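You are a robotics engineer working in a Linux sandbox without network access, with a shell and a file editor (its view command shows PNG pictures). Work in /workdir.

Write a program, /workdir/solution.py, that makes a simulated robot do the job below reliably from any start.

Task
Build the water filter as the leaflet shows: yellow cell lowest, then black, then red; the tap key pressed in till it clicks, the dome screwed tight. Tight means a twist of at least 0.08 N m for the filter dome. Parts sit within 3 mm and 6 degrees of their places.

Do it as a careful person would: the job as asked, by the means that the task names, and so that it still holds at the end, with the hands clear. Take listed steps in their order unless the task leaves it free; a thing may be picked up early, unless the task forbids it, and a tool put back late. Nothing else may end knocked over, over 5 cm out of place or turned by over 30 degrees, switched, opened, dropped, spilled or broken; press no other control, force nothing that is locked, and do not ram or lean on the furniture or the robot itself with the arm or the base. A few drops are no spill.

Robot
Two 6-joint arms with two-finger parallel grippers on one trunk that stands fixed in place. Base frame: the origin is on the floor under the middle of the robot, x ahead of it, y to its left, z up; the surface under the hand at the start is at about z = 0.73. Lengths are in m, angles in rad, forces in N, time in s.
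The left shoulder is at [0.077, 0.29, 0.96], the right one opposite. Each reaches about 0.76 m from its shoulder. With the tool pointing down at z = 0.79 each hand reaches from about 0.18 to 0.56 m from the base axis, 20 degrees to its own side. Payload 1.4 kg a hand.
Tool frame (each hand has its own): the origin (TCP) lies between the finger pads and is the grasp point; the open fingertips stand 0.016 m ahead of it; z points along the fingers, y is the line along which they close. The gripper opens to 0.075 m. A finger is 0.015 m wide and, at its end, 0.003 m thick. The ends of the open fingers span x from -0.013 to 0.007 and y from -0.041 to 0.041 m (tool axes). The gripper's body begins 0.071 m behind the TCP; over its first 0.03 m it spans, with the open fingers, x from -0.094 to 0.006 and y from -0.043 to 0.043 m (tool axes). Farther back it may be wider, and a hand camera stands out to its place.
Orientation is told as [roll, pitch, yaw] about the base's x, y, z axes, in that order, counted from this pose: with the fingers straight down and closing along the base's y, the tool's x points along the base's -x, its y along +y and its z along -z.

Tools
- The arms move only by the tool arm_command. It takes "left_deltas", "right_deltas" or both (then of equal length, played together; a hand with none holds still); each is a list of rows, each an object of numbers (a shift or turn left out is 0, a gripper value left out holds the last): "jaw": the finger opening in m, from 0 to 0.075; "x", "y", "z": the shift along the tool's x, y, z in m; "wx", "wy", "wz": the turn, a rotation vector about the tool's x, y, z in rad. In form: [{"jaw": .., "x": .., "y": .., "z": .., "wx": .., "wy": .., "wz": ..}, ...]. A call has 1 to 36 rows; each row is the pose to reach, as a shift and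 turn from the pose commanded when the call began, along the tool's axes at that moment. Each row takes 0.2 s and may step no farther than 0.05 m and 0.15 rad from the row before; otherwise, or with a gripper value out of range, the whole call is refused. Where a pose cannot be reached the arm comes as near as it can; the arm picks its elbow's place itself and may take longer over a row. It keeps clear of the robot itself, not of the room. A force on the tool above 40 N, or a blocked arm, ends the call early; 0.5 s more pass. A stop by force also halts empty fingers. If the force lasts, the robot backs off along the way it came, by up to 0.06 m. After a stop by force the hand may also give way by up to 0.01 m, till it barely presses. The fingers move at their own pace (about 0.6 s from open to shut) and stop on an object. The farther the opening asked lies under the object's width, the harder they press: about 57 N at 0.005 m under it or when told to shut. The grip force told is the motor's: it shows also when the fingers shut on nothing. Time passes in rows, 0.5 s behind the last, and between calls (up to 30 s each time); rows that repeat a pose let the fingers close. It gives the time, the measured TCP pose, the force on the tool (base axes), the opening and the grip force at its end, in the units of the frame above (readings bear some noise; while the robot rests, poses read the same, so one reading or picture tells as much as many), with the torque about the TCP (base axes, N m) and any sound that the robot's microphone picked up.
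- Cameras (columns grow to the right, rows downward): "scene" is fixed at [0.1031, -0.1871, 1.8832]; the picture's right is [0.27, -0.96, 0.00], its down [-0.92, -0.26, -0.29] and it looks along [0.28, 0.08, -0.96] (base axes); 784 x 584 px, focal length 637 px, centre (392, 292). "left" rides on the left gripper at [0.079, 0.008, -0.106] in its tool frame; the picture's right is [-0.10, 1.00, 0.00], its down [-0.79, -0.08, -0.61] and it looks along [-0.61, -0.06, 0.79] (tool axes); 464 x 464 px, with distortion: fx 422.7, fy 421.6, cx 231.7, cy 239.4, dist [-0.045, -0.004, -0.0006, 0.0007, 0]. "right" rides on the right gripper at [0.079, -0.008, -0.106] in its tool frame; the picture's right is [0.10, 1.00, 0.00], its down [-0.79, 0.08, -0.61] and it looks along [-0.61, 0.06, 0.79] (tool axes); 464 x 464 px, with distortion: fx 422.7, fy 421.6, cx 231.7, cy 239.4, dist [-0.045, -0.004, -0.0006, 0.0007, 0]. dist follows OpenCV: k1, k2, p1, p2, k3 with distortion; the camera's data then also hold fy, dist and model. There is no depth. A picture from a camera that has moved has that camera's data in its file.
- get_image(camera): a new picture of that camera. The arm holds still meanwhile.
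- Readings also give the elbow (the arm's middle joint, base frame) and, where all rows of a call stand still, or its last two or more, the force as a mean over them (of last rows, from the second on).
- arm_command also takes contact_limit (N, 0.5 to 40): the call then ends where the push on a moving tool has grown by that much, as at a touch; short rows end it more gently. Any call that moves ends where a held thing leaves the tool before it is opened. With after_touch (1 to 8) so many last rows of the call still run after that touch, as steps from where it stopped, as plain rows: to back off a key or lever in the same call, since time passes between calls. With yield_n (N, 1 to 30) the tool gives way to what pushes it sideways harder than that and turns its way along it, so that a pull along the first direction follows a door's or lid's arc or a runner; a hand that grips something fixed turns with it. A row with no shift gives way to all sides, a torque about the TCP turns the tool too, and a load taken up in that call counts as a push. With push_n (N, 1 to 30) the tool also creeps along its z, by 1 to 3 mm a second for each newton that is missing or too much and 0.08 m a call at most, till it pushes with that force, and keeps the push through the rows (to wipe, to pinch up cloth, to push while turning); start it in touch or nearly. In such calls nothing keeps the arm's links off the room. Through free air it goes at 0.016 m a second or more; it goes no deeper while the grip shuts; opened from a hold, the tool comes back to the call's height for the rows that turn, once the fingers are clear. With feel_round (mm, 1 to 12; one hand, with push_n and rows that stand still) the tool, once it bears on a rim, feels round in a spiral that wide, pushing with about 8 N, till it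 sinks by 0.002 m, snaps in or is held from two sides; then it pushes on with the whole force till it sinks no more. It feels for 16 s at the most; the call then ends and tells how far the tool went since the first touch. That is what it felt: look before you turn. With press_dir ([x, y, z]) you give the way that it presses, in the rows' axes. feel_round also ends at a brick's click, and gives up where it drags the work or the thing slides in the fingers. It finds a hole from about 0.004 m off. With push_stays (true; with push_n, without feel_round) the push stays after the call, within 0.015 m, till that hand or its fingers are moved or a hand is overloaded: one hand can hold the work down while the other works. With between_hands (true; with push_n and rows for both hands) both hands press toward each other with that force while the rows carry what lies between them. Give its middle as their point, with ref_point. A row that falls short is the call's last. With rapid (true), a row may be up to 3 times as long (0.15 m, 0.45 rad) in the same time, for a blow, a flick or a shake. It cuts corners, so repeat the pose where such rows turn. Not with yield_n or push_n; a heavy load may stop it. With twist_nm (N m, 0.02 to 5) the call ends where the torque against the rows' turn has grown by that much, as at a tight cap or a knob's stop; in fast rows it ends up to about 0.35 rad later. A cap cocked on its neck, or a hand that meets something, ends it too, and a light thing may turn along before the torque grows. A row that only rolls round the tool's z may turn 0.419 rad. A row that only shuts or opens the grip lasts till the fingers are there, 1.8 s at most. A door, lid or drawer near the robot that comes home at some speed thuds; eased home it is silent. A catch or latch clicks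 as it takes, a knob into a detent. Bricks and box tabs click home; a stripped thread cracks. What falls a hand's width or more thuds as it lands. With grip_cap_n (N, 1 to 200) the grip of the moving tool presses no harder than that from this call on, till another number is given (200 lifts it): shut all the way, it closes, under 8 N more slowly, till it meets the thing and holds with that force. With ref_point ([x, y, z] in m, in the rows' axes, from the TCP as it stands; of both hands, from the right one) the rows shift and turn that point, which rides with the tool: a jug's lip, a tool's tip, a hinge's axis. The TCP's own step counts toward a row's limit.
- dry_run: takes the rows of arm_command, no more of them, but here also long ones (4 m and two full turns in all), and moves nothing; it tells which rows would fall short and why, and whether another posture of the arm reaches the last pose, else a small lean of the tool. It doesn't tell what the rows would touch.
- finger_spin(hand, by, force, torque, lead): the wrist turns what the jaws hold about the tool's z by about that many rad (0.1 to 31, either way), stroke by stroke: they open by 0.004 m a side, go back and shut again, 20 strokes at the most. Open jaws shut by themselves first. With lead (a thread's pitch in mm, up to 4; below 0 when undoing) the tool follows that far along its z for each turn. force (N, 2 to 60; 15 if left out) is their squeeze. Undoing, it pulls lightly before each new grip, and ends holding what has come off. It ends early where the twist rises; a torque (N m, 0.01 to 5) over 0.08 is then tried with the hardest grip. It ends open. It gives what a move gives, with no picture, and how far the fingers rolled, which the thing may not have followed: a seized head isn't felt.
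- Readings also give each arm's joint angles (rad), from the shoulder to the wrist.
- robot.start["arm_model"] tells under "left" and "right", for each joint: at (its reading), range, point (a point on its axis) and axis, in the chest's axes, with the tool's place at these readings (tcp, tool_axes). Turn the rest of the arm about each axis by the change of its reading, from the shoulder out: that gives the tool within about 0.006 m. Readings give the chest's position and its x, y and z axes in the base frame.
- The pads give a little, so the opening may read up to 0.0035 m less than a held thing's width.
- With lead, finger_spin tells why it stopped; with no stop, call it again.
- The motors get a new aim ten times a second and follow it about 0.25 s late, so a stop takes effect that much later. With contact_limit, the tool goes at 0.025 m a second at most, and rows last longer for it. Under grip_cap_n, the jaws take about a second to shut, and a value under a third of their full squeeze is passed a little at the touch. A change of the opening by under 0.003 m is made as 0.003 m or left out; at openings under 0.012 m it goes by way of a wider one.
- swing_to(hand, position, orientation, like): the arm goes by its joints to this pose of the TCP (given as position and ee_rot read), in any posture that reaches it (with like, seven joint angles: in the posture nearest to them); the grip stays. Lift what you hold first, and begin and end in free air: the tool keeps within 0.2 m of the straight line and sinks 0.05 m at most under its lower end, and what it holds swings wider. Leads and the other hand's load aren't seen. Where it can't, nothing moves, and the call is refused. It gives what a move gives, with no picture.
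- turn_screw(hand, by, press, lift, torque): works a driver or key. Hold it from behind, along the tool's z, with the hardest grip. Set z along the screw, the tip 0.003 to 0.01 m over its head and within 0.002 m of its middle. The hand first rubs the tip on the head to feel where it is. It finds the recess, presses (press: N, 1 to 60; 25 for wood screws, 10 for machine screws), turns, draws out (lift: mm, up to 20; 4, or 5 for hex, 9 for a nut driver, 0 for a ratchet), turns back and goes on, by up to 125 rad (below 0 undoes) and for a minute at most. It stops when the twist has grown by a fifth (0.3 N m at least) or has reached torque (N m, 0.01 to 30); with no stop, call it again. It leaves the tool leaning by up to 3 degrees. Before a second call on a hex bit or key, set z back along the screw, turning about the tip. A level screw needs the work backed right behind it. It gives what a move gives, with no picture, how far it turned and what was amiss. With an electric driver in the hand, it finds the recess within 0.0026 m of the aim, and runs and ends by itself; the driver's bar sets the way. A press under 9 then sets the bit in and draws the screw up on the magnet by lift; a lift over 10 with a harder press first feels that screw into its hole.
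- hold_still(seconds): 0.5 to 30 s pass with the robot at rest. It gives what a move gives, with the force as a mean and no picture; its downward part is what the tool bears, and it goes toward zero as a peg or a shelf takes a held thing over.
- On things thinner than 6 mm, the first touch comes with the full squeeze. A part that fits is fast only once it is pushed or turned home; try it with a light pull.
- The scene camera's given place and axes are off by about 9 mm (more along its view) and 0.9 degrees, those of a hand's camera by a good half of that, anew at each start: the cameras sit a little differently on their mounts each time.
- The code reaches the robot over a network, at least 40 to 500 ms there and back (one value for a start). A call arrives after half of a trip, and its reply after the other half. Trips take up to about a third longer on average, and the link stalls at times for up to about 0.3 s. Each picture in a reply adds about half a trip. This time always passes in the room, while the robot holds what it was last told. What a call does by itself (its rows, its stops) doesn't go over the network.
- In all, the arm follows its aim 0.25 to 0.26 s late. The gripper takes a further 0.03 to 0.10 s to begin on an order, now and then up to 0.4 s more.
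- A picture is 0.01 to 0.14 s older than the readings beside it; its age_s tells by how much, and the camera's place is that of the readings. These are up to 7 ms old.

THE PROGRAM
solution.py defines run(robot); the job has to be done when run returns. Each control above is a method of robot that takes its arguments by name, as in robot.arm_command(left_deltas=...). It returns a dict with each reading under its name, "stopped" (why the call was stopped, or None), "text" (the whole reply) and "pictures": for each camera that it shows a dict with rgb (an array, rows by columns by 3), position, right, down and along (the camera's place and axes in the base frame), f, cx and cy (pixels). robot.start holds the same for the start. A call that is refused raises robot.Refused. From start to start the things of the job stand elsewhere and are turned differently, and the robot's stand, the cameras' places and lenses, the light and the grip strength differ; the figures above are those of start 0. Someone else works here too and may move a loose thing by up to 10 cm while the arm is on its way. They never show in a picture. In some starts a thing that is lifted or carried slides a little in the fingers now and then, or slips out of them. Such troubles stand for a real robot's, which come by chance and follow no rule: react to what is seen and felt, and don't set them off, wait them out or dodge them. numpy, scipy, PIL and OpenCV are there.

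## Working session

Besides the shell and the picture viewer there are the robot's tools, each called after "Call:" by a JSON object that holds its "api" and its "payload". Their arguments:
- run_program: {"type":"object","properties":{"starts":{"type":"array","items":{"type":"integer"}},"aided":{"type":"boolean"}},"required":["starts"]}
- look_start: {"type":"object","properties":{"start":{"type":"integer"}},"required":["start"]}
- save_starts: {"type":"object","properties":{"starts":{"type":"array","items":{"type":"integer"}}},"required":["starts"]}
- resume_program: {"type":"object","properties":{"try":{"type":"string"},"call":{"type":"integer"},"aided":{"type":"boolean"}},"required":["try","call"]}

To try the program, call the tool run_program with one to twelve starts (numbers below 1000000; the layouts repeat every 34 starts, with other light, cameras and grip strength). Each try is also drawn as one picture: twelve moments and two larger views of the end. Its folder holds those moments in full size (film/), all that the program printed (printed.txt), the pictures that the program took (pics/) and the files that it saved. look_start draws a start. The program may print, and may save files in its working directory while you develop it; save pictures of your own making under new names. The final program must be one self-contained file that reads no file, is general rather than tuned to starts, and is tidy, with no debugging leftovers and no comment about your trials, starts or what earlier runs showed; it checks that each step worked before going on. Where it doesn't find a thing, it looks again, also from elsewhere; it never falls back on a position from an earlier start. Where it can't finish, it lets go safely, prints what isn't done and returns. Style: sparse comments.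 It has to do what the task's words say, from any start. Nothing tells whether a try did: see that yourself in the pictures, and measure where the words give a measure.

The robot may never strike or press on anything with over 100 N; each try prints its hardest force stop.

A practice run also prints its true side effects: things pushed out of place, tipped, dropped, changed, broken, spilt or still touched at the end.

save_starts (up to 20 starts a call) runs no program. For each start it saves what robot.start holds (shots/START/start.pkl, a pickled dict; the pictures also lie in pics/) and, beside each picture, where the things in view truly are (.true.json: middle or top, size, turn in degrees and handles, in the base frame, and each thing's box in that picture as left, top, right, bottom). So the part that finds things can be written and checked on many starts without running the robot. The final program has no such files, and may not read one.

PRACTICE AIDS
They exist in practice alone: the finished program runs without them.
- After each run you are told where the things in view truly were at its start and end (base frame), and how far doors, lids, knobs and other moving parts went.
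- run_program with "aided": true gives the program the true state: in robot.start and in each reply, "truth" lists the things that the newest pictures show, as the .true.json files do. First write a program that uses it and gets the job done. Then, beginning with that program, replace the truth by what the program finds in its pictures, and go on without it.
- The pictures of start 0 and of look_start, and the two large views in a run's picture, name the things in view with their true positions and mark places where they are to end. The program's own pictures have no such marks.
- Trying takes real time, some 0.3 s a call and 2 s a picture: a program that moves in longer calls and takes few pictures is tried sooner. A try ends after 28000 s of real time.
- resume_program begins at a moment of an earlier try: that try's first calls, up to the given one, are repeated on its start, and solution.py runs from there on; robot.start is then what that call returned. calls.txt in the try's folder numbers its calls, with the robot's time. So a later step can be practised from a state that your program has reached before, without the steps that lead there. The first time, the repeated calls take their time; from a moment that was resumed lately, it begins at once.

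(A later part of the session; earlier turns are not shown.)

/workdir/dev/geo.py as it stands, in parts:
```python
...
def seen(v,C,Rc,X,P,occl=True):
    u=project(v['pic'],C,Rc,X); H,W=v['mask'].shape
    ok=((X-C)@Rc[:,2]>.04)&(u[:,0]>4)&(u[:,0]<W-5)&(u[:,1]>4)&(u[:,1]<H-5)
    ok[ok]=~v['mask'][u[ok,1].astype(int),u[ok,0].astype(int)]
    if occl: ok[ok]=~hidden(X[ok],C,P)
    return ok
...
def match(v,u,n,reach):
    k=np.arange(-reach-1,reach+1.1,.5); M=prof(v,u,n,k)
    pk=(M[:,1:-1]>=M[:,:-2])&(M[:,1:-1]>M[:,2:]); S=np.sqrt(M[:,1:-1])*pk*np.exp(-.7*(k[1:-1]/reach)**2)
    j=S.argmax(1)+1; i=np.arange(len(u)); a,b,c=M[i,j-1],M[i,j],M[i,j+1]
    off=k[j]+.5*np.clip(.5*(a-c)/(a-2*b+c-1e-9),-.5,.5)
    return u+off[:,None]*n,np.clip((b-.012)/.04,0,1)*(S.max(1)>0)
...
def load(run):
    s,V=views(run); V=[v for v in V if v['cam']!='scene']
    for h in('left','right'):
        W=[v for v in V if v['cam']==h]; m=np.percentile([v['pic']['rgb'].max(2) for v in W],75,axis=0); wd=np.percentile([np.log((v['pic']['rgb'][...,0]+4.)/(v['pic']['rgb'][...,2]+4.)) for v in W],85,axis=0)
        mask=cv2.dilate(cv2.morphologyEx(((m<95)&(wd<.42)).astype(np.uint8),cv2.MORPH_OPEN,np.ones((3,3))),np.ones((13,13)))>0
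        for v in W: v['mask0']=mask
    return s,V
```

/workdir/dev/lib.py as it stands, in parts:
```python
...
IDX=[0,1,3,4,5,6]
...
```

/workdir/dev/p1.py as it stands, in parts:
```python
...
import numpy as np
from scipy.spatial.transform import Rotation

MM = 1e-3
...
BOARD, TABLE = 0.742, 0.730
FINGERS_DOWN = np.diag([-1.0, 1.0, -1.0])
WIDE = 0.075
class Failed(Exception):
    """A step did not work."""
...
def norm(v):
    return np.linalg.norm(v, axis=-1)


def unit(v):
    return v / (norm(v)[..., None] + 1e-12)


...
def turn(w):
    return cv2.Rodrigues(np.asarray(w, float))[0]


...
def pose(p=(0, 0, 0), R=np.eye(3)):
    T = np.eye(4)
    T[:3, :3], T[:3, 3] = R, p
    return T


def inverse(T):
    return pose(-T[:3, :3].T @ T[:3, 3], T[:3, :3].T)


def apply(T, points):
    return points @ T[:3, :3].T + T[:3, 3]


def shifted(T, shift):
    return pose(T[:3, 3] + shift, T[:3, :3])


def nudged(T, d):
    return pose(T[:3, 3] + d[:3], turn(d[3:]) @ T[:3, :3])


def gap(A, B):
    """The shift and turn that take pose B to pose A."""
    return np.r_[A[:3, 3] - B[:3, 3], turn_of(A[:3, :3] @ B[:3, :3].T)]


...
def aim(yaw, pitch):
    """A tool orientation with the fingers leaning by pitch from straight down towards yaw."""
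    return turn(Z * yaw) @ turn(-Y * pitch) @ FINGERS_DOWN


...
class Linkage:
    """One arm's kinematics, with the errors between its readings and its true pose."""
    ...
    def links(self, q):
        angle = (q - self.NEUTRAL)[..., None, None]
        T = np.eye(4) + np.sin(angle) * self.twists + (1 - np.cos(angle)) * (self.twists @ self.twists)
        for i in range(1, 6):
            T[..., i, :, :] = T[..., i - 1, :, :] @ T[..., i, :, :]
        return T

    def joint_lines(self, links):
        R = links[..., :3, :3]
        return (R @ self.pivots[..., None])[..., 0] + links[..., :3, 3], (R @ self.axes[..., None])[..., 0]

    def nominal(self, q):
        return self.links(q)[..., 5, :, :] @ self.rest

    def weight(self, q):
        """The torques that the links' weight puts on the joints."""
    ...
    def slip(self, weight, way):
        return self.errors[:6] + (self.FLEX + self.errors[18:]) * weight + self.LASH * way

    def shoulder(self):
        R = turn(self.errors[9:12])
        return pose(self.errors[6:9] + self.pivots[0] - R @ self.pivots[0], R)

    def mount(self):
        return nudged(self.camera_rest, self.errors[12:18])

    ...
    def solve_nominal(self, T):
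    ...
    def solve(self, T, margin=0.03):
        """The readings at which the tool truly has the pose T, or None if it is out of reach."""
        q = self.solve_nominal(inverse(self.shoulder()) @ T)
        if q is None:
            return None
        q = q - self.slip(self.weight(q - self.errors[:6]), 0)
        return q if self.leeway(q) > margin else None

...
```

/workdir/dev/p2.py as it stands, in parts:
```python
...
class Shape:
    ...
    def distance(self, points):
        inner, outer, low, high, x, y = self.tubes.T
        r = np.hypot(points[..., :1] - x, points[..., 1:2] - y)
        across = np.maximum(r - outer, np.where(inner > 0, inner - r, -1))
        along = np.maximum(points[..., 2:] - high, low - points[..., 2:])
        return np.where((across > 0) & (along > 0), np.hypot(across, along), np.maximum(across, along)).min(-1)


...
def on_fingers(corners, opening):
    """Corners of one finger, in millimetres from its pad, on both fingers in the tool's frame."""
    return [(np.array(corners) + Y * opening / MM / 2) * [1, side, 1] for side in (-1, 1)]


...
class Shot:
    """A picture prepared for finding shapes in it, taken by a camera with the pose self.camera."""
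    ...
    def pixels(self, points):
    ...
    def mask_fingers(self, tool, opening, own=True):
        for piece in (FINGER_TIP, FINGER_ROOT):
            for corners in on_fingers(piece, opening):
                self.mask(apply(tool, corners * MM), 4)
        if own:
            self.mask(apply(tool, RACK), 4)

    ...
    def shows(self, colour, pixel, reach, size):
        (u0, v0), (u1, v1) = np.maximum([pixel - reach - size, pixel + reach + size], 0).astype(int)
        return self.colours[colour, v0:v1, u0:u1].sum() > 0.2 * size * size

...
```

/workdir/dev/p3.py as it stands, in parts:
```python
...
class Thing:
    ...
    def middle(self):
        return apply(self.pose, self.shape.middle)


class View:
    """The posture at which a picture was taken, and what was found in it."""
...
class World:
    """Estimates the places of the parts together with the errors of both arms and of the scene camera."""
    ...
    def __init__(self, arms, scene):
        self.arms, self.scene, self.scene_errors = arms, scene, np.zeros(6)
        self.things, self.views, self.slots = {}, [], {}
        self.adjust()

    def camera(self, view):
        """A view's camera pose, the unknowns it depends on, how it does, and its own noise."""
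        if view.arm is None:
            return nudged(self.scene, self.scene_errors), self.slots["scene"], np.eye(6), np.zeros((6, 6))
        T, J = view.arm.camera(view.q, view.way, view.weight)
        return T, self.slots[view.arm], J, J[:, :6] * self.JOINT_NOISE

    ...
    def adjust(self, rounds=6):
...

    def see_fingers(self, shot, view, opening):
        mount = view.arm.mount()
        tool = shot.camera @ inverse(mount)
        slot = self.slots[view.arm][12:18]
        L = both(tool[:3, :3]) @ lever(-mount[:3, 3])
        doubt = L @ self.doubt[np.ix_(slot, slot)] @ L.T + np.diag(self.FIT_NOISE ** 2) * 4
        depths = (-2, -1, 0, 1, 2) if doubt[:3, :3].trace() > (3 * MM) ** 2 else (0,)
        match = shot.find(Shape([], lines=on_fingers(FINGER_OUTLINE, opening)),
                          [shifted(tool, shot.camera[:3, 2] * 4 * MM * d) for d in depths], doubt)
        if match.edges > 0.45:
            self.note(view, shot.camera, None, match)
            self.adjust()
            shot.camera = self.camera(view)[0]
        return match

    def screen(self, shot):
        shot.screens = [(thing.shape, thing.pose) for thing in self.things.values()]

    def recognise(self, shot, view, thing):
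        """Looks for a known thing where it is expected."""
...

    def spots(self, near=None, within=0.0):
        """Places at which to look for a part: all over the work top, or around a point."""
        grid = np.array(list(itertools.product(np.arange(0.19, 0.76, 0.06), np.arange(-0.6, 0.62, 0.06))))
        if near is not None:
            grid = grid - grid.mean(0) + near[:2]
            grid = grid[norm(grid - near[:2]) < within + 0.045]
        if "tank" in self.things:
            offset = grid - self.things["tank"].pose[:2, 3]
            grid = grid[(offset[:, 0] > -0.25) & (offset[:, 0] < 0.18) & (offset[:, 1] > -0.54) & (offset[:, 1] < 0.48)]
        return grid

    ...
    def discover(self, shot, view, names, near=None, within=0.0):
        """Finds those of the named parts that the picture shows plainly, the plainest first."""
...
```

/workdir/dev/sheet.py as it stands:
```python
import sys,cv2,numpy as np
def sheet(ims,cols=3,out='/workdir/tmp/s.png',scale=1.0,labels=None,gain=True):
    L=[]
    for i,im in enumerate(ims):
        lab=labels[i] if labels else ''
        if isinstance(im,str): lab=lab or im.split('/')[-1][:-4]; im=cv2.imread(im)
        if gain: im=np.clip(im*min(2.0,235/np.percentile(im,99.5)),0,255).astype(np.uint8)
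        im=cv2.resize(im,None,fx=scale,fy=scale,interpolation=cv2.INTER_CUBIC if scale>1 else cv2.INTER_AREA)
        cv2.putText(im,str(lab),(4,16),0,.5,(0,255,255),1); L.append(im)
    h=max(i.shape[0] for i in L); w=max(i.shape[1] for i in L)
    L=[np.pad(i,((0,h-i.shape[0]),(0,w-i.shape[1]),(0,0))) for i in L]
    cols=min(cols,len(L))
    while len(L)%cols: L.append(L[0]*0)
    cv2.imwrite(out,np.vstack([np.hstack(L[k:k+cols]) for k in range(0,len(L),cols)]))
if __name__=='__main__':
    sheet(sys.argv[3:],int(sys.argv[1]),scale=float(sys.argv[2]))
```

```bash
cd /workdir; (python tmp/d2.py 005_start7 5 > tmp/a.txt; python tmp/d2.py 005_start21 5 >> tmp/a.txt; python tmp/d2.py 004_start0 5 >> tmp/a.txt) & (python tmp/d2.py 005_start28 5 > tmp/b.txt; python tmp/d2.py 004_start27 5 >> tmp/b.txt; python tmp/d2.py 004_start9 5 >> tmp/b.txt); wait; cat tmp/a.txt tmp/b.txt
```

```text
0 s  new {'deck', 'red', 'black', 'case', 'dome', 'lid', 'key', 'sleeve', 'yellow', 'tank'} 21.2s [0. 0. 0. 0. 0. 0.]
1 l  F0.97 deck:8,9,3 tank:8,9,8 case:8,7,1 slee:9,7,1 new {'ring'} 1.0s [  0.   7.  -1.  -8.  -5. -45.]
2 r  F0.97 lid:10,8,16 yell:10,9,6 0.3s [-0.  2.  7. 14. 18. 17.]
3 l  F0.99 deck:9,9,3 tank:8,9,3 case:9,8,3 slee:9,9,2 0.3s [ 2.  1.  0.  0. -1. -5.]
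4 l  F0.97 deck:9,8,3 tank:9,7,2 case:9,7,2 0.2s [-1. -0. -0.  1. -1. -0.]
[ -7.2   5.9  -0.9 -23.5 -28.7 -59.6   1.    1.6   1.    1.7 -11.6   0.6   1.8  -0.7   0.4  -2.6   3.    2.8   0.   -0.2   0.    2.2   1.8   0. ]
[ -5.1   4.9  -4.3  16.6 -16.5 -12.6   8.7   1.3  -1.7  -1.1 -13.6  -0.2   9.4  -6.8  -7.   -4.4   0.5   2.2   0.   -0.2   0.    1.7  -1.7   0. ]
lid [5.3 1.8 0.2]; deck [5.6 1.8 0.3]; yellow [ 5.3  1.4 -0. ]; tank [24.5  1.8  0.5]; sleeve [5.7 1.6 0.3]; red [ 5.5  1.5 -0.1]; case [5.6 1.8 0.5]; black [ 5.3  2.  -0.1]; dome [ 5.4  2.  -0.1]; key [5.5 1.9 0.2]; ring [5.7 1.7 0.4]; 0 s  new {'lid', 'ring', 'deck', 'key', 'sleeve', 'red', 'yellow', 'black', 'dome', 'case', 'tank'} 17.3s [0. 0. 0. 0. 0. 0.]
1 l  F0.97 deck:9,9,13 ring:7,6,4 case:10,6,4 0.4s [ 5. -4. -6. -8. -4.  7.]
2 r  F0.96 lid:10,8,29 yell:10,8,3 0.3s [  6.  -6.  -6. -32. -52. -24.]
3 l  F0.99 deck:9,9,2 case:9,7,1 slee:9,7,1 0.3s [ 2.  1.  0.  0.  2. -4.]
4 l  F1.00 deck:9,9,2 tank:9,9,2 ring:8,7,1 case:9,7,1 slee:9,7,1 0.3s [-1. -0. -0.  1.  1.  1.]
[ -8.4   9.3  -8.9  -9.6 -19.7   9.3   2.9   2.4  -0.8   0.  -14.9   0.8  -0.6  -5.6   5.1   4.9  -1.4   2.9   0.   -0.2   0.1   2.5  -0.6  -0. ]
[ -7.2   7.7  10.7 -68.1 -34.2  19.   -6.2  -1.    1.6  -3.2 -23.3  -0.6  -5.2  -1.9   1.2   8.8 -11.9   2.5   0.   -0.   -0.    0.2   1.3   0. ]
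lid [6.6 2.2 0.2]; yellow [ 6.5  2.1 -0.3]; case [6.2 1.9 0.6]; deck [6.4 1.7 0.2]; sleeve [6.5 1.8 0.3]; tank [25.3  2.1  0.6]; red [6.5 2.  0.2]; key [6.  2.7 0.2]; black [ 6.6  2.  -0.3]; dome [6.3 2.3 0.1]; ring [6.1 1.7 0.5]; 0 s  new {'key', 'case', 'lid', 'black', 'tank', 'dome', 'deck', 'red', 'yellow', 'sleeve'} 12.9s [0. 0. 0. 0. 0. 0.]
1 l  F0.99 deck:6,8,18 new {'ring'} 0.7s [ 8. -5. -1.  9.  3. 27.]
2 r  F0.99 lid:10,7,18 key:9,8,1 0.2s [-1.  3.  1. 23. 44.  3.]
3 l  F0.98 deck:9,9,21 tank:8,9,9 dome:6,6,1 case:10,7,1 slee:9,2,1 blac:4,1,1! red:6,5,1 0.4s [-16.  -3.  -1.  -4.  -1.  31.]
4 l  F0.95 deck:9,7,4 tank:8,7,3 dome:5,3,2! slee:8,8,2 yell:10,8,3 key:7,8,2 0.3s [ 3.  1. -1. -3. -3. -4.]
[ -3.9  14.2   1.  -49.2 -27.8  29.5 -11.6   2.1   1.4  -1.1 -21.1  -0.   -0.5  -3.8   4.5  -5.2   1.3  -1.7   0.   -0.5  -0.   -1.9   2.1   0. ]
[ -8.9 -11.5   0.5  39.4 -18.6   1.4   6.6  -1.9  -2.8  -2.7  -4.   -0.9   1.1  -1.    4.3  -1.4  -2.   -6.4   0.    0.2   0.2   1.6  -1.9   0. ]
lid [-3.4 -2.9  0.2]; case [-1.6 -2.8  0.6]; tank [16.8 -2.6  0.5]; black [-2.2 -3.2 -0.4]; deck [-1.5 -2.2  0.2]; sleeve [-2.2 -2.   0.6]; red [-2.6 -3.3 -0.2]; yellow [-2.8 -2.1  0.1]; dome [-2.8 -2.7  0.1]; key [-3.1 -2.2  0. ]; ring [-1.  -3.   0.4]; 0 s  new {'key', 'dome', 'lid', 'sleeve', 'tank', 'case', 'yellow', 'red', 'deck'} 18.1s [0. 0. 0. 0. 0. 0.]
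1 l  F0.98 deck:8,9,25 tank:9,9,9 case:7,6,5 slee:9,8,0 new {'ring'} 1.5s [-17.   2.   4.  25.  11. -39.]
2 r  F0.96 new set() 0.6s [ 2.  1.  0.  2. -2. -1.]
3 l  F0.98 deck:9,9,3 new set() 0.8s [-1.  0. -3.  0. -9.  3.]
4 l  F0.98 deck:9,8,3 tank:8,9,3 key:6,6,6 new set() 0.8s [-1. -1.  0. -3. -2.  3.]
[  4.1 -13.5  -1.6 -27.   22.8 -17.  -11.3  -2.3   0.9  -1.1   5.3  -1.5   7.3   2.9  -5.7  10.1  14.6  -1.3   0.   -0.1   0.1   1.3   5.8   0. ]
[ -5.    1.5   5.5 -10.3 -17.4  27.3  -5.1  -2.5   0.2  -1.9 -15.3  -0.2  -0.9   2.7  -0.5  -0.2  -2.6   1.9   0.    0.1   0.    0.2  -1.2  -0. ]
lid [-5.4 -0.1  0.2]; red [-5.2 -0.5  0.1]; yellow [-5.4 -0.6  0.1]; tank [13.9 -0.4  0.6]; deck [-5.1 -0.3  0.6]; case [-4.9 -0.5  0.3]; sleeve [-4.9 -0.4  0.5]; dome [-5.3 -0.3  0.1]; key [-4.8 -0.2 -0.3]; ring [-4.9 -0.7  0.4]; black [-160.2   49.    -0.2]; 0 s  new {'tank', 'key', 'ring', 'red', 'yellow', 'lid', 'case', 'black', 'deck', 'sleeve', 'dome'} 16.0s [0. 0. 0. 0. 0. 0.]
1 l  F0.98 deck:5,8,3 ring:7,5,9 case:9,7,1 0.3s [ -1.  -4. -10.  -3.  -3.  31.]
2 r  F0.96 lid:10,8,27 yell:5,5,5 0.3s [ -8.  -6.   2. -16.  24.  49.]
3 l  F0.99 deck:9,9,16 tank:8,9,6 slee:9,9,2 red:10,9,1 blac:5,3,0! 0.4s [-7.  2. -0. -2.  5.  4.]
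4 l  F0.98 deck:8,8,5 tank:7,8,1 lid:8,-3,2! dome:9,7,1 slee:8,9,1 blac:3,3,2! yell:4,6,1 key:2,2,2! 0.4s [ 3.  1.  0.  0. -7. -5.]
[ -6.9   2.7   7.  -18.6 -37.2  34.8  -5.8   1.5  -1.2  -0.9 -18.7   0.5  -2.5  -2.7   7.8 -10.3   2.    3.5   0.    0.   -0.   -1.    3.    0. ]
[ -4.6  -1.7  -3.5   3.5   4.4 -44.9  -6.    1.3  -1.1  -0.1  -9.5  -0.1  -4.4  -1.7   1.6   1.9  -2.    1.1   0.    0.1   0.    0.9  -2.4   0. ]
lid [-6.6 -2.8  0.1]; case [-4.8 -4.2  0.4]; deck [-4.6 -2.9  0.2]; tank [13.7 -3.3  0.5]; sleeve [-5.3 -2.8  0.7]; red [-6.1 -2.9  0.2]; black [-6.2 -4.   0. ]; yellow [-12.    3.    5.4]; dome [-6.  -2.5  0.1]; key [-7.1 -4.2  0.3]; ring [-4.4 -4.2  0.3]; 0 s  new {'deck', 'dome', 'lid', 'black', 'tank', 'ring', 'yellow', 'key', 'red', 'sleeve', 'case'} 16.8s [0. 0. 0. 0. 0. 0.]
1 l  F0.99 deck:7,9,16 ring:6,6,6 0.3s [  1.  -6.   6.  39.  15. -11.]
2 r  F0.99 lid:10,8,38 red:4,8,6 0.3s [-8.  0.  1. 49. 18. 37.]
3 l  F0.98 deck:6,9,32 tank:9,9,11 case:8,8,1 slee:8,7,1 0.4s [-17.  -6. -10. -41. -35.  17.]
4 l  F0.98 deck:8,7,4 tank:8,8,2 0.4s [ 2.  0. -1.  5. -1. -3.]
[ -0.9   8.   -1.1 -60.8  10.3  20.8 -20.6  -0.4   0.2  -2.9 -19.6  -0.6  -1.9  -6.2  -0.5   3.5  -2.1   3.    0.   -0.2   0.2  -1.4   1.2   0. ]
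[-10.2   3.7   2.9  37.3 -44.8 -32.3   4.4  -1.5  -2.1  -2.6 -19.7  -1.2   2.    0.9   1.1   1.7  -4.6  -0.8   0.    0.4   0.3  -0.9  -2.6   0. ]
lid [-6.4  0.6  0.4]; deck [-6.3  0.6  0.4]; case [-6.3  0.5  0.5]; tank [12.5  0.9  0.6]; yellow [-6.1  0.5 -0.1]; dome [-6.3  0.8 -0.2]; black [-6.2  0.6 -0.2]; sleeve [-6.4  0.3  0.7]; key [-6.4  0.9 -0.1]; red [-9.   2.4  6. ]; ring [-6.7  0.3  0.4]; 
```

```bash
cd /workdir; cat > tmp/kp.py <<'E'
exec(open('dev/lib.py').read())
s,L=pickle.load(open('runs/006_start0/log.pkl','rb')); K=Linkage('right'); E=[];Tq=[];tags=[]
for l in L:
    if l['tag'] in('fr','press','wait') and not l['stopped']:
        q=np.array(l['right_joint angles'])[IDX]; qc=K.solve_nominal(pose(*l['cmd']['right'])); P,A=K.joint_lines(K.links(q)); p=K.nominal(q)[:3,3]
        E.append(qc-q); Tq.append(np.cross(A,p-P)@l['right_wrist_force']+A@l['right_ft_torque']); tags.append(l['tag'])
E=np.array(E);Tq=np.array(Tq);tags=np.array(tags)
for j in range(6):
    c=np.linalg.lstsq(np.c_[E[:,j],np.ones(len(E))],-Tq[:,j],rcond=None)[0]; print(j,c,np.std(-Tq[:,j]-E[:,j]*c[0]-c[1]),E[:,j].min(),E[:,j].max(),np.percentile(E[tags=='fr',j],[3,50,97]))
for e,t in list(zip(E,Tq))[-26:]: print((e*1e3).round(0),(-t).round(2))
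print(L[-3]['text'])
E
python tmp/kp.py
```

```text
0 [27.7902  0.025 ] 0.2317953589591626 -0.006423327057374861 0.006081773902063797 [-0.0054 -0.0019  0.0053]
1 [61.1876  0.004 ] 0.6211823282293416 -0.017672665671694898 0.12317124230583743 [-0.0167 -0.0021  0.0146]
2 [45.5265  0.2009] 0.5826340009124965 -0.015359692075589848 0.024625306196159436 [-0.01   -0.0004  0.0112]
3 [14.4646  0.1078] 0.32580588294964985 -0.14895893786588 0.027479902797860334 [-0.009  -0.0027  0.0066]
4 [ 0.3798 -0.0015] 0.09998691380894843 -0.009572044990958872 0.011243610813254534 [-0.0079  0.0011  0.0099]
5 [ 2.6759 -0.0043] 0.03500984145472044 -0.009306514302573982 0.011079645765115859 [-0.0082 -0.0018  0.0059]
[-5. 14. -1. -3.  2. -4.] [-0.03 -0.02 -0.3  -0.24  0.05 -0.03]
[-4. 15. -4. -5.  3. -3.] [-0.1   0.27  0.15 -0.08  0.04 -0.01]
[-5.  8. -5. -7.  5. -2.] [ 0.02 -0.41 -0.88 -0.48 -0.01  0.02]
[-6. 20. -6. -1. -6. -6.] [-0.26  0.09  0.04 -0.03  0.09 -0.02]
[-4. 19. -5.  0. -6. -4.] [-0.29  0.36  0.32  0.1   0.11 -0.02]
[-4. 17. -4. -1. -6. -4.] [-0.17  0.19  0.2   0.09  0.05 -0.05]
[-4. 18. -6.  2. -6. -4.] [-0.23  0.67  0.83  0.42  0.08 -0.06]
[ -4.  29.  -3. -14.  -6.  -4.] [-0.34  1.06  0.   -0.49  0.08 -0.04]
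[ -4.  42.  -1. -29.  -6.  -4.] [-0.24  2.35  0.84 -0.35  0.09 -0.07]
[ -4.  55.   1. -43.  -6.  -4.] [-0.35  3.86  1.57 -0.4   0.1  -0.06]
[ -4.  67.   3. -59.  -6.  -4.] [-0.16  3.76  0.87 -1.    0.06 -0.03]
[ -4.  81.   4. -72.  -6.  -4.] [-0.24  5.14  1.57 -0.97  0.06 -0.  ]
[ -4.  93.   6. -89.  -6.  -4.] [-0.01  6.16  1.58 -1.45  0.01  0.  ]
[  -4.  103.   12. -109.   -6.   -4.] [-0.67  7.09  2.   -1.53  0.26 -0.11]
[  -4.  113.   19. -128.   -6.   -4.] [-0.08  7.95  2.44 -1.55  0.03  0.02]
[  -4.  123.   25. -149.   -6.   -4.] [-0.05  9.01  2.44 -2.06  0.01  0.04]
[ 2. 11.  6. -8.  4. -3.] [-0.37  0.49  0.6   0.28  0.14 -0.06]
[  2.   9.   8. -10.   4.  -3.] [ 0.27  0.43  0.33  0.12 -0.08  0.01]
[ 4. 12.  6. -9.  5. -2.] [ 0.36  0.48  0.43  0.2  -0.12 -0.01]
[  2.  24.   5. -14.   4.  -2.] [ 0.12  1.75  0.88  0.25 -0.06 -0.01]
[  2.  37.   5. -13.   4.  -2.] [ 0.4   2.16  0.56 -0.01 -0.21  0.02]
[  2.  49.   5. -12.   4.  -2.] [ 0.27  1.96  0.57  0.08 -0.08  0.01]
[ 2. 59.  6.  1.  4. -2.] [-0.25  4.48  1.06  0.08  0.03  0.01]
[ 2. 73.  5.  3.  4. -2.] [ 0.46  4.37  0.78 -0.03 -0.25  0.08]
[ 0. 83.  6. 14.  2. -2.] [ 0.08  5.04  0.8  -0.01 -0.18  0.07]
[ 0. 88. 10. 27.  2. -2.] [-0.13  6.41  1.77  0.5  -0.07 -0.01]
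t: 133.0
left_position: [0.2503, 0.2805, 1.0004]
left_ee_rot: [0.003, -0.199, 0.0]
left_wrist_force: [-0.8, 0.7, -0.7]
left_ft_torque: [0.0, 0.0, 0.01]
left_grip_width: 0.0746
left_grasp_force: 0.0
left_joint angles: [0.099, -0.321, 0.0, 1.997, 1.269, 1.593, 0.098]
left_elbow: [-0.0031, 0.3061, 1.211]
right_position: [0.5196, -0.2466, 0.7618]
right_ee_rot: [0.024, -0.724, -0.017]
right_wrist_force: [-8.0, -0.6, 18.4]
right_ft_torque: [0.0, 0.14, -0.03]
right_grip_width: 0.0
right_grasp_force: 39.7
right_joint angles: [0.133, 0.656, 0.0, 2.061, -0.297, 1.644, 0.112]
right_elbow: [0.2389, -0.276, 1.1691]
right joints allow a turn about the tool's z of: [1.92, -2.269]
chest position: [-0.0003, 0.0002, 0.9599]
chest axes: [[1.0, 0.0, 0.0004], [0.0, 1.0, -0.0001], [-0.0004, 0.0001, 1.0]]
```

```bash
cd /workdir; cat > dev/p4.py <<'E'

# ---------------------------------------------------------------- moving the arms

JOINTS = [0, 1, 3, 4, 5, 6]


def between(A, B, stride, swing):
    """Poses on the straight way from A to B, without A."""
    d = gap(B, A)
    n = max(1, math.ceil(norm(d[:3]) / stride), math.ceil(norm(d[3:]) / swing))
    return [nudged(A, d * i / n) for i in range(1, n + 1)]


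class Arm(Linkage):
    """Drives one arm's soft joints to true poses, making up for their friction."""

    STIFFNESS = np.array([80, 80, 80, 12, 12, 12])
    FRICTION = np.array([4, 13, 7, 5, 5.5, 4.5]) * 1e-3
    FINE = np.array([0.6, 0.6, 0.6, 1.2, 1.2, 2]) * 1e-3

    def __init__(self, robot, side):
        super().__init__(side)
        self.robot = robot
        self.q, self.way, self.drive = None, np.zeros(6), np.zeros(6)
        self.lag = np.array([self.FRICTION, self.FRICTION])
        self.held, self.jaw, self.other = None, WIDE, None
        self.read(robot.start)
        self.command = self.measured

    def read(self, reply):
        q = np.array(reply[self.side + "_joint angles"])[JOINTS]
        if self.q is not None:
            self.way = np.clip(self.way + (q - self.q) / 0.003, -1, 1)
        R = Rotation.from_euler("xyz", reply[self.side + "_ee_rot"]).as_matrix() @ FINGERS_DOWN
        self.measured = pose(reply[self.side + "_position"], R)
        finer = self.solve_nominal(self.measured)
        self.q = q if finer is None else q + np.clip(finer - q, -0.0005, 0.0005)
        self.opening, self.squeeze = reply[self.side + "_grip_width"], reply[self.side + "_grasp_force"]

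    @property
    def pose(self):
        return self.tool(self.q, self.way)

    def jacobian(self, q):
        links = self.links(q)
        P, A = self.joint_lines(links)
        return np.vstack([np.cross(A, (links[5] @ self.rest)[:3, 3] - P).T, A.T])

    def strain(self):
        """How far the joints lie behind their command."""
        q = self.solve_nominal(self.command)
        return np.zeros(6) if q is None else q - self.q

    def wrench(self):
        """The force and torque with which the tool presses, from the joints' strain beyond their friction."""
        strain = self.strain()
        torque = self.STIFFNESS * (strain - np.clip(strain, -self.FRICTION, self.FRICTION))
        scale = 1 / (self.STIFFNESS * self.FRICTION)
        J = self.jacobian(self.q).T * scale[:, None]
        return np.linalg.solve(J.T @ J + np.diag([1e-4] * 3 + [1] * 3), J.T @ (torque * scale))

    def send(self, commands, **options):
        """Plays joint commands, a row each. Tells why the arm stopped short, if it did."""
        poses = []
        for T in self.nominal(np.clip(commands, self.LOW, self.HIGH)):
            poses += between(poses[-1] if poses else self.command, T, 0.048, 0.145)
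        self.heard = ""
        while poses:
            batch, poses = poses[:36], poses[36:]
            steps = [gap(inverse(self.command) @ T, np.eye(4)).tolist() for T in batch]
            rows = [dict(zip(("x", "y", "z", "wx", "wy", "wz"), step), jaw=self.jaw) for step in steps]
            reply = self.robot.arm_command(**{self.side + "_deltas": rows}, **options)
            self.read(reply)
            self.other.read(reply)
            self.heard += reply["text"]
            self.command = self.measured if reply["stopped"] else batch[-1]
            if reply["stopped"]:
                self.drive[:] = 0
                return reply["stopped"]
        return None

    def follow(self, postures, push=None, rest=0, **options):
        """Moves the joints through the postures; push is a force and torque to build up on the way."""
        commands, mark = [], self.q.copy()
        for i, q in enumerate(postures):
            turned = abs(q - mark) > self.FINE
            self.drive = np.where(turned, np.sign(q - mark), self.drive)
            mark = np.where(turned, q, mark)
            command = q + self.drive * np.where(self.drive > 0, *self.lag)
            if push is not None:
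                share = push if np.ndim(push) == 1 else push[i]
                command = command + self.jacobian(q).T @ share / self.STIFFNESS
            commands.append(command)
        return self.send(commands + commands[-1:] * rest, **options)

    def line(self, T, stride=0.02, swing=0.1, start=None):
        postures = [self.solve(P, 0) for P in between(self.pose if start is None else start, T, stride, swing)]
        if any(q is None for q in postures):
            raise Failed("out of reach")
        return postures

    def glide(self, T, stride=0.02, **options):
        return self.follow(self.line(T, stride), **options)

    def learn_friction(self):
        lag = self.strain() * self.drive
        for row, way in zip(self.lag, (1, -1)):
            row[self.drive == way] = np.clip(lag, 0, 2 * self.FRICTION)[self.drive == way]

    def settle(self, T, within=0.6 * MM, tries=4):
        """Brings the free tool to T more exactly than one move does."""
        for _ in range(tries):
            miss = gap(T, self.pose)
            if norm(miss[:3]) < within and norm(miss[3:]) < 12 * within:
                break
            if self.follow([q - self.LASH * self.way for q in self.line(T, 0.012)]):
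                raise Failed("the arm met something")
            self.learn_friction()

    def set_jaw(self, opening, rows=3, **options):
        self.jaw = float(np.clip(opening, 0, WIDE))
        return self.send([self.q + self.strain()] * rows, **options)


class Body:
    """Balls that cover an arm, for keeping it clear of things."""

    LINKS = [(1, 0.08, 1.06, 0.04), (1, 0.08, 1.15, 0.04), (1, 0.08, 1.224, 0.05), (2, 0.13, 1.284, 0.045),
             (2, 0.2, 1.284, 0.035), (2, 0.26, 1.284, 0.035), (2, 0.325, 1.284, 0.043), (3, 0.365, 1.265, 0.04),
             (3, 0.385, 1.21, 0.04), (4, 0.325, 1.21, 0.042), (5, 0.325, 1.165, 0.036)]
    HAND = [(x, y, -87, 17) for x in (-79, -56, -33, -10) for y in (-36, -12, 12, 36)] + \
           [(x, 0, -116, 11) for x in (0, 20, 40, 60)] + [(86, 0, -114, 25)]
    FINGER = [(4.5, 1.4, 14.8, 1.5), (-4, 1.4, 14.8, 1.5), (4, 2.2, 8, 2.2), (-9, 2.2, 8, 2.2), (3.5, 2.8, 0, 2.8),
              (-16, 2.8, 0, 2.8), (2.5, 3.8, -11, 3.8), (-11, 3.8, -11, 3.8), (-24, 3.8, -11, 3.8)] + \
             [(6 - r - share * width, r + 0.5, z, r) for z, r, width in ((-22, 6, 33), (-35, 8.5, 40), (-50, 11.5, 48), (-64, 12, 58))
              for share in (0, 0.5, 1)]

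    def __init__(self, arm, opening, held=None):
        self.arm = arm
        links = np.array(self.LINKS)
        self.link, self.on_link = links[:, 0].astype(int), np.c_[links[:, 1], np.full(len(links), 0.3 * arm.sign), links[:, 2]]
        finger = np.array(self.FINGER)
        balls = [np.array(self.HAND) * MM] + [np.c_[c, finger[:, 3]] * MM for c in on_fingers(finger[:, :3], opening)]
        if held:
            balls.append(np.c_[apply(held.pose, held.shape.hull[::2]), np.full(len(held.shape.hull[::2]), 2 * MM)])
        self.on_tool = np.vstack(balls)[:, :3]
        self.radii = np.r_[links[:, 3], np.vstack(balls)[:, 3]]

    def centres(self, postures):
        arm = self.arm
        links = arm.shoulder() @ arm.links(postures + arm.slip(arm.weight(postures[len(postures) // 2]), 0))
        on_link = (links[:, self.link, :3, :3] @ self.on_link[..., None])[..., 0] + links[:, self.link, :3, 3]
        tool = links[:, 5] @ arm.rest
        return np.concatenate([on_link, self.on_tool @ tool[:, :3, :3].transpose(0, 2, 1) + tool[:, None, :3, 3]], 1)


class Room:
    """What one arm has to keep clear of: the furniture, the parts and the other arm."""

    def __init__(self, world, arm, opening=None, held=None, ignore=(), alone=False):
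        self.arm, self.body = arm, Body(arm, max(arm.opening, arm.jaw) if opening is None else opening, held)
        self.things = [thing for thing in world.things.values() if thing.name not in ignore]
        self.middle = world.middle
        other = Body(arm.other, arm.other.opening, arm.other.held)
        self.others = None if alone else (other.centres(arm.other.q[None])[0], other.radii)

    def floor(self, postures):
        return (self.body.centres(np.array(postures))[..., 2] - self.body.radii).min(1) - BOARD

    def clearance(self, postures, floor=True):
        centres, radii = self.body.centres(np.array(postures)), self.body.radii
        x, y, z = np.moveaxis(centres, -1, 0)
        ahead, aside = x - self.middle[0], y - self.middle[1]
        back_lip = np.maximum(0.146 - ahead, z - 0.755) if floor else np.maximum(0.146 - ahead, z - 0.755) + 0.006
        leaflet = np.maximum((0.16 + (z - TABLE) * 0.45 - ahead) * 0.9, aside + 0.08)
        towel = np.maximum(aside + 0.6, z - 0.82)
        own_stand = np.maximum(x - 0.19, z - 0.9)
        own_trunk = np.maximum(x - 0.1, abs(y) - 0.15)
        free = np.minimum.reduce([back_lip, leaflet, towel, own_stand, own_trunk, 0.485 - aside, 0.32 - ahead]
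                                 + [z - BOARD] * floor)
        for thing in self.things:
            near = norm(centres - thing.middle) < thing.shape.radius + thing.shape.height / 2 + radii + 0.03
            free[near] = np.minimum(free[near], thing.shape.distance(apply(inverse(thing.pose), centres[near])))
        free = (free - radii).min(1)
        if self.others is not None:
            points, sizes = self.others
            close = norm(np.clip(points, centres.min((0, 1)), centres.max((0, 1))) - points) < 0.13
            if close.any():
                apart = cdist(centres.reshape(-1, 3), points[close]) - sizes[close]
                free = np.minimum(free, (apart.min(1).reshape(len(free), -1) - radii).min(1))
        return free

    def route(self, goal, margin, rng):
        """A short chain of postures to the goal that keeps the margin, or as much of it as its ends do."""
        lengths = np.array([0.4, 0.45, 0.35, 0.2, 0.2, 0.08])
        nodes = np.array([self.arm.q, goal])
        ends = np.minimum(self.clearance(nodes) - 1.5 * MM, margin)

        def passable(a, b):
            q = np.linspace(a, b, 2 + int(norm((b - a) * lengths) / 0.008))
            needed = np.minimum((ends + 0.2 * norm((q[:, None] - nodes[:2]) * lengths)).min(1), margin)
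            return (self.clearance(q[::3]) >= needed[::3]).all() and (self.clearance(q) >= needed).all()

        if passable(*nodes):
            return list(nodes)
        known = {(0, 1): False}
        for spread in (0.15, 0.25, 0.35, 0.5, 0.7):
            share = np.clip(rng.uniform(-0.3, 1.3, (70, 1)), 0, 1)
            more = nodes[0] + share * (goal - nodes[0]) + rng.normal(size=(70, 6)) * spread * [0.6, 1, 1, 1, 0.5, 0.4]
            more = np.clip(more + [0, -0.6 * spread, 0, 0, 0, 0], self.arm.LOW + 0.1, self.arm.HIGH - 0.1)
            nodes = np.vstack([nodes, more[self.clearance(more) > margin]])
            cost = cdist(nodes * lengths, nodes * lengths) + 0.02
            for _ in range(60):
                for (i, j), ok in known.items():
                    cost[i, j] = cost[j, i] = cost[i, j] * ok
                before = dijkstra(cost, indices=1, return_predecessors=True)[1]
                chain = [0]
                while before[chain[-1]] >= 0:
                    chain.append(before[chain[-1]])
                if chain[-1] != 1:
                    break
                for edge in map(tuple, map(sorted, itertools.pairwise(chain))):
                    if edge not in known:
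                        known[edge] = passable(*nodes[list(edge)])
                    if not known[edge]:
                        break
                else:
                    return list(nodes[chain])
        raise Failed("no free way for the arm")


def paced(arm, chain, pace):
    """Postures along a chain, a row apart, that ease off towards its end."""
    fine = np.vstack([np.linspace(a, b, 25)[1:] for a, b in itertools.pairwise(chain)])
    fine = np.vstack([chain[0], fine])
    T = arm.nominal(fine)
    turned = Rotation.from_matrix(T[1:, :3, :3] @ T[:-1, :3, :3].transpose(0, 2, 1)).magnitude()
    rows = np.maximum.reduce([norm(np.diff(T[:, :3, 3], axis=0)) / 0.04, turned / 0.13, abs(np.diff(fine, axis=0)).max(1) / 0.16])
    along = np.r_[0, np.cumsum(rows / pace)]
    marks = np.linspace(0, along[-1], math.ceil(along[-1]) + 1)
    marks = np.r_[marks[1:-1], along[-1] - min(0.25, along[-1] / 4), along[-1]]
    return list(np.array([np.interp(marks, along, column) for column in fine.T]).T)

E
python - <<'E'
s=open('/workdir/dev/p1.py').read()
s=s.replace("from scipy.spatial.transform","from scipy.sparse.csgraph import dijkstra\nfrom scipy.spatial.distance import cdist\nfrom scipy.spatial.transform")
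open('/workdir/dev/p1.py','w').write(s)
s=open('/workdir/dev/p3.py').read()
s=s.replace('''        self.things, self.views, self.slots = {}, [], {}
''','''        self.things, self.views, self.slots = {}, [], {}
        self.middle = np.array([0.43, 0.0])
''')
s=s.replace('''    def spots(self''','''    def recognise_all(self, shot, view, skip=()):
        """Refines the camera's pose and the things' places by all that the picture shows."""
        matches = {}
        self.screen(shot)
        for thing in sorted(self.things.values(), key=lambda t: -t.shape.girth):
            if thing.name not in skip and (match := self.recognise(shot, view, thing)):
                matches[thing.name] = match
                if norm(shot.pixels(apply(match.pose, thing.shape.middle)) - shot.pixels(thing.middle)) > 4:
                    self.refresh(shot, view)
        self.refresh(shot, view)
        return matches

    def refresh(self, shot, view):
        self.adjust()
        shot.camera = self.camera(view)[0]
        self.screen(shot)

    def spots(self''')
open('/workdir/dev/p3.py','w').write(s)
E
cat > dev/p5.py <<'E'

# ---------------------------------------------------------------- looking and reaching

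class Rig:
    """Both arms and their cameras, with what is known of the room."""

    def __init__(self, robot):
        self.robot, self.rng = robot, np.random.default_rng(0)
        self.left, self.right = self.arms = [Arm(robot, side) for side in ("left", "right")]
        self.left.other, self.right.other = self.right, self.left
        scene = robot.start["pictures"]["scene"]
        u, _, v = np.linalg.svd(np.c_[scene["right"], scene["down"], scene["along"]])
        self.world = World(self.arms, pose(scene["position"], u @ v))
        self.things = self.world.things
        self.margin = 0.03

    def room(self, arm, **options):
        return Room(self.world, arm, **{"held": arm.held, **options})

    def travel(self, arm, goal, pace=1.0, **options):
        """Takes a free way to a posture."""
        chain = self.room(arm, **options).route(goal, self.margin, self.rng)
        if arm.follow(paced(arm, chain, pace)):
            raise Failed("the arm was stopped on its way")
        arm.learn_friction()

    def park(self, arm):
        goal = arm.solve(pose([0.24, 0.31 if arm is self.left else -0.42, 1.0], aim(0.05 if arm is self.left else -0.5, 0.1)))
        if abs(goal - arm.q).max() > 0.1:
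            self.travel(arm, goal)

    def snap(self, arm=None):
        """A new picture from an arm's camera or the scene camera, with the fingers masked."""
        name = arm.side if arm else "scene"
        picture = self.robot.get_image(camera=name)["pictures"][name]
        view = View(arm, arm.q.copy(), arm.way.copy()) if arm else View()
        shot = Shot(picture, self.world.camera(view)[0])
        if arm:
            if arm.opening > 0.06 and not arm.held and self.world.finger_sightings(arm) < 4:
                self.world.see_fingers(shot, view, arm.opening)
            shot.mask_fingers(shot.camera @ inverse(arm.mount()), arm.opening)
        return shot, view

    def observe(self, arm=None, skip=()):
        shot, view = self.snap(arm)
        return shot, view, self.world.recognise_all(shot, view, skip)

    def viewpoint(self, arm, point, distances, liking=None, count=300):
        """A free posture from which the hand's camera has the point in view above the fingers."""
        sight = unit(arm.camera_rest[:3, :3] @ [0, -0.2, 1])
        azimuth = math.atan2(point[1] - 0.3 * arm.sign, point[0] - 0.06)
        options = []
        for _ in range(count):
            R = aim(azimuth + self.rng.uniform(-1.3, 1.3), self.rng.uniform(-0.6, 0.8)) @ turn(X * self.rng.uniform(-0.3, 0.3))
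            T = pose(point - R @ (arm.camera_rest[:3, 3] + sight * self.rng.uniform(*distances)), R)
            if (q := arm.solve(T, 0.15)) is not None:
                options.append((q, T))
        if options:
            free = self.room(arm).clearance([q for q, _ in options]) > self.margin + 0.005
            options = [option for option, ok in zip(options, free) if ok]
        if not options:
            raise Failed("no place to look from")
        return max(options, key=lambda o: (liking(*o) if liking else 0) - 0.3 * norm(o[0] - arm.q))[0]

    def survey(self):
        """Finds the parts, and calibrates each arm by seeing them from several postures."""
        for arm in self.arms:
            self.park(arm)
        shot, view = self.snap()
        self.world.discover(shot, view, list(SHAPES))
        if "tank" in self.things:
            self.world.middle = self.things["tank"].pose[:2, 3].copy()
        for arm in self.arms:
            visited = []

            def novelty(q, T):
                return min([norm((q - other) * [0.5, 0.5, 0.5, 1, 1, 1]) for other in visited], default=0)

            for offset in (0.3, 0.33, 0.18, 0.18, 0.02, 0.02, 0.0):
                shot, view, _ = self.observe(arm)
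                self.world.discover(shot, view, list(SHAPES))
                visited.append(arm.q)
                point = np.r_[self.world.middle + [-0.04, offset * arm.sign], 0.78]
                self.travel(arm, self.viewpoint(arm, point, (0.25, 0.38), novelty))
            self.observe(arm)
            self.park(arm)
        self.margin = 0.015

E
python - <<'E'
s=open('/workdir/dev/p3.py').read()
s=s.replace('''    def see_fingers(self''','''    def finger_sightings(self, arm):
        return sum(thing is None for view in self.views if view.arm is arm for thing, _, _ in view.sightings)

    def see_fingers(self''')
open('/workdir/dev/p3.py','w').write(s)
E
cat > dev/spy.py <<'E'

# ======== development only
import pickle, time, traceback
np.set_printoptions(precision=4, suppress=True, linewidth=170)
SHORT={'filter tank':'tank','tap key':'key','mineral stone case':'case','filter deck':'deck','cartridge sleeve':'sleeve','sand cell':'yellow','charcoal cell':'black','resin cell':'red','filter dome':'dome','tank ring':'ring','tank lid':'lid','teak board':'board'}
class Spy:
    def __init__(s,r): s.r=r; s.start=r.start; s.Refused=r.Refused; s.log=[]; s.tag=''; s.truth={}; s.fits=[]; s.t=0; s.eat(r.start)
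    def eat(s,o): s.truth.update({SHORT[t['name']]:t for t in o.get('truth',[]) if t['name'] in SHORT}); s.t=o.get('t',s.t)
    def __getattr__(s,n):
        def f(**k):
            o=getattr(s.r,n)(**k); s.log.append(dict(o,call=n,tag=s.tag,args=k)); s.eat(o)
            if o.get('stopped'): print('   [stop]',len(s.log),o['stopped'])
            for l in o.get('text','').split('\n'):
                if 'sound' in l or 'heard' in l: print('   [snd]',len(s.log),l)
            return o
        return f
SPY=None
def log(*a): print(f'[{len(SPY.log)} {SPY.t:.0f}s]',*a)
def mm(v): return (np.asarray(v)*1e3).round(1)
_init=Shot.__init__
def _i(self,*a): _init(self,*a); self.index=len(SPY.log)-1
Shot.__init__=_i
_find=Shot.find
def _f(self,shape,*a,**k):
    m=_find(self,shape,*a,**k)
    if m.pose is not None and m.shown>.1: SPY.fits.append((self.index,next((n for n,s in SHAPES.items() if s is shape),None),inverse(self.camera)@m.pose,m.edges,m.colour,m.shown,self.camera,np.packbits(self.masked>0)))
    return m
Shot.find=_f
def spied(f):
    def run(robot):
        global SPY
        SPY=Spy(robot)
        try: f(SPY)
        except Exception: print(traceback.format_exc()[-1500:])
        finally: pickle.dump((robot.start,SPY.log),open('log.pkl','wb')); pickle.dump(SPY.fits,open('fits.pkl','wb')); print('cpu',round(time.process_time()))
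    return run
def keep(rig,name='state.pkl'):
    for a in rig.arms: a.robot=None
    r=rig.robot; rig.robot=None; pickle.dump(rig.__dict__,open(name,'wb')); rig.robot=r
    for a in rig.arms: a.robot=r
E
cat > dev/build.py <<'E'
import sys,glob
s=''.join(open(f).read() for f in sorted(glob.glob('/workdir/dev/p[0-9].py')))
if len(sys.argv)>1: s+=open('/workdir/dev/spy.py').read()+open(f'/workdir/dev/{sys.argv[1]}.py').read()
compile(s,'solution.py','exec'); open('/workdir/solution.py','w').write(s.rstrip()+'\n'); print(s.count('\n'),'lines')
E
cat > dev/x1.py <<'E'
@spied
def run(robot):
    rig=Rig(robot); rig.survey()
    log({n:(t.seen,mm(t.middle-robot.truth[n]['centre']).tolist()) for n,t in rig.things.items() if n in robot.truth})
    for a in rig.arms: log(mm(a.errors[:18]),mm(np.sqrt(np.diag(rig.world.doubt))[rig.world.slots[a]][:18]))
    L,R=rig.arms; c=np.r_[rig.world.middle,0]
    robot.tag='settle'
    for T in (pose(c+[0,0,.93],aim(.6,.6)),pose([.35,-.25,.86],aim(0,.2))):
        rig.travel(R,R.solve(T)); 
        for k in range(6):
            e=[norm(gap(T,R.pose)[:3])]
            for i in range(4): R.settle(T,.0002,1); e.append(norm(gap(T,R.pose)[:3]))
            log(mm(e),mm(R.lag[0]),mm(R.lag[1])); T=shifted(T,rig.rng.normal(size=3)*.002)
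    robot.tag='hand'
    for P,w in((pose([.36,-.08,.98],aim(1.5,.1)),.075),(pose([.36,-.08,.98],aim(.0,.1)),.02),(pose([.36,-.05,1.0],aim(.6,.9)),.04)):
        rig.travel(R,R.solve(P)); R.set_jaw(w); seen=[]
        for k in range(3):
            try: rig.travel(L,rig.viewpoint(L,apply(R.pose,np.array([0,0,-.07])),(.26,.36),lambda q,T:T[:3,2]@[0,0,1]+min([norm(T[:3,3]-s) for s in seen],default=0)*10,800))
            except Failed as e: log(e); continue
            seen.append(L.pose[:3,3]); sh,v=rig.snap(L); robot.log[-1]['extra']=(sh.camera,Body(R,R.opening).centres(R.q[None])[0],Body(R,R.opening).radii,R.pose)
        rig.park(L)
E
python dev/build.py x1; cat > dev/fake.py <<'E'
# kinematic stand-in for catching plain bugs
exec(open('/workdir/dev/lib.py').read())
class Fake:
    class Refused(Exception): pass
    def __init__(s,k):
        s.start=pickle.load(open(f'/workdir/shots/{k}/start.pkl','rb')); s.o=dict(s.start); s.L={h:Linkage(h) for h in('left','right')}
        s.T={h:pose(s.o[h+'_position'],Rotation.from_euler('xyz',s.o[h+'_ee_rot']).as_matrix()@FINGERS_DOWN) for h in s.L}
    def arm_command(s,**k):
        for h in s.L:
            if h+'_deltas' in k:
                r=k[h+'_deltas'][-1]; T=s.T[h]=s.T[h]@pose([r[c] for c in 'xyz'],turn([r['w'+c] for c in 'xyz'])); s.o['t']+=.2*len(k[h+'_deltas'])+.7
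                s.o.update({h+'_position':T[:3,3],h+'_ee_rot':Rotation.from_matrix(T[:3,:3]@FINGERS_DOWN).as_euler('xyz'),h+'_joint angles':np.insert(s.L[h].solve_nominal(T),2,0),h+'_grip_width':r['jaw']})
        return dict(s.o,pictures={})
    def get_image(s,camera):
        p=dict(s.start['pictures'][camera])
        if camera!='scene': p['rgb']=p['rgb']*0+100
        return dict(pictures={camera:p},text='')
if __name__=='__main__':
    os.chdir('/workdir/tmp'); exec(open('/workdir/solution.py').read()); run(Fake(int(sys.argv[1])))
E
time python dev/fake.py 0
```

```text
1236 lines
Traceback (most recent call last):
  File "<string>", line 1208, in run
  File "<string>", line 1218, in run
  File "<string>", line 1155, in survey
  File "<string>", line 1117, in park
  File "<string>", line 1109, in travel
  File "<string>", line 1105, in room
  File "<string>", line 1009, in __init__
  File "<string>", line 998, in centres
ValueError: all the input array dimensions except for the concatenation axis must match exactly, but along dimension 0, the array at index 0 has size 11 and the array at index 1 has size 1

cpu 0
real	0m0.439s
user	0m0.323s
sys	0m0.064s
```

```bash
cd /workdir; python - <<'E'
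s=open('/workdir/dev/p4.py').read()
s=s.replace("""        on_link = (links[:, self.link, :3, :3] @ self.on_link[..., None])[..., 0] + links[:, self.link, :3, 3]
        tool = links[:, 5] @ arm.rest
""","""        carriers, tool = links[:, self.link], links[:, 5] @ arm.rest
        on_link = (carriers[..., :3, :3] @ self.on_link[..., None])[..., 0] + carriers[..., :3, 3]
""")
open('/workdir/dev/p4.py','w').write(s)
E
python dev/build.py x1; time python dev/fake.py 0
```

```text
1236 lines
[35 50s] {}
[35 50s] [ -4.  -2.   0. -10. -15.   0.   0.   0.   0.   0. -12.   0.   0.   0.   0.   0.   0.   0.] [ 7.  13.  10.  38.  24.  30.   8.   4.   4.   4.   8.   3.   4.5  4.5  4.5  8.   8.   8. ]
[35 50s] [ -4.  -2.   0. -10. -15.   0.   0.   0.   0.   0. -12.   0.   0.   0.   0.   0.   0.   0.] [ 7.  13.  10.  38.  24.  30.   8.   4.   4.   4.   8.   3.   4.5  4.5  4.5  8.   8.   8. ]
[37 55s] [1.1 0.  0.  0.  0. ] [0. 0. 0. 0. 0. 0.] [0. 0. 0. 0. 0. 0.]
[39 56s] [3.2 2.2 0.  0.  0. ] [0. 0. 0. 0. 0. 0.] [0. 0. 0. 0. 0. 0.]
[43 60s] [2.3 0.7 0.5 0.4 0.3] [0. 0. 0. 0. 0. 0.] [0. 0. 0. 0. 0. 0.]
[45 62s] [3.1 0.3 0.1 0.1 0.1] [0. 0. 0. 0. 0. 0.] [0. 0. 0. 0. 0. 0.]
[47 64s] [5.9 0.5 0.  0.  0. ] [0. 0. 0. 0. 0. 0.] [0. 0. 0. 0. 0. 0.]
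[51 67s] [2.8 0.4 0.3 0.3 0.2] [0. 0. 0. 0. 0. 0.] [0. 0. 0. 0. 0. 0.]
[53 71s] [0.8 0.  0.  0.  0. ] [0. 0. 0. 0. 0. 0.] [0. 0. 0. 0. 0. 0.]
[54 72s] [3.1 0.1 0.1 0.1 0.1] [0. 0. 0. 0. 0. 0.] [0. 0. 0. 0. 0. 0.]
[55 72s] [2.  0.1 0.1 0.1 0.1] [0. 0. 0. 0. 0. 0.] [0. 0. 0. 0. 0. 0.]
[56 73s] [2.4 0.1 0.1 0.1 0.1] [0. 0. 0. 0. 0. 0.] [0. 0. 0. 0. 0. 0.]
[57 74s] [3.6 0.1 0.1 0.1 0.1] [0. 0. 0. 0. 0. 0.] [0. 0. 0. 0. 0. 0.]
[58 75s] [2.  0.2 0.2 0.2 0.2] [0. 0. 0. 0. 0. 0.] [0. 0. 0. 0. 0. 0.]
cpu 33
real	0m33.601s
user	0m32.823s
sys	0m0.759s
```

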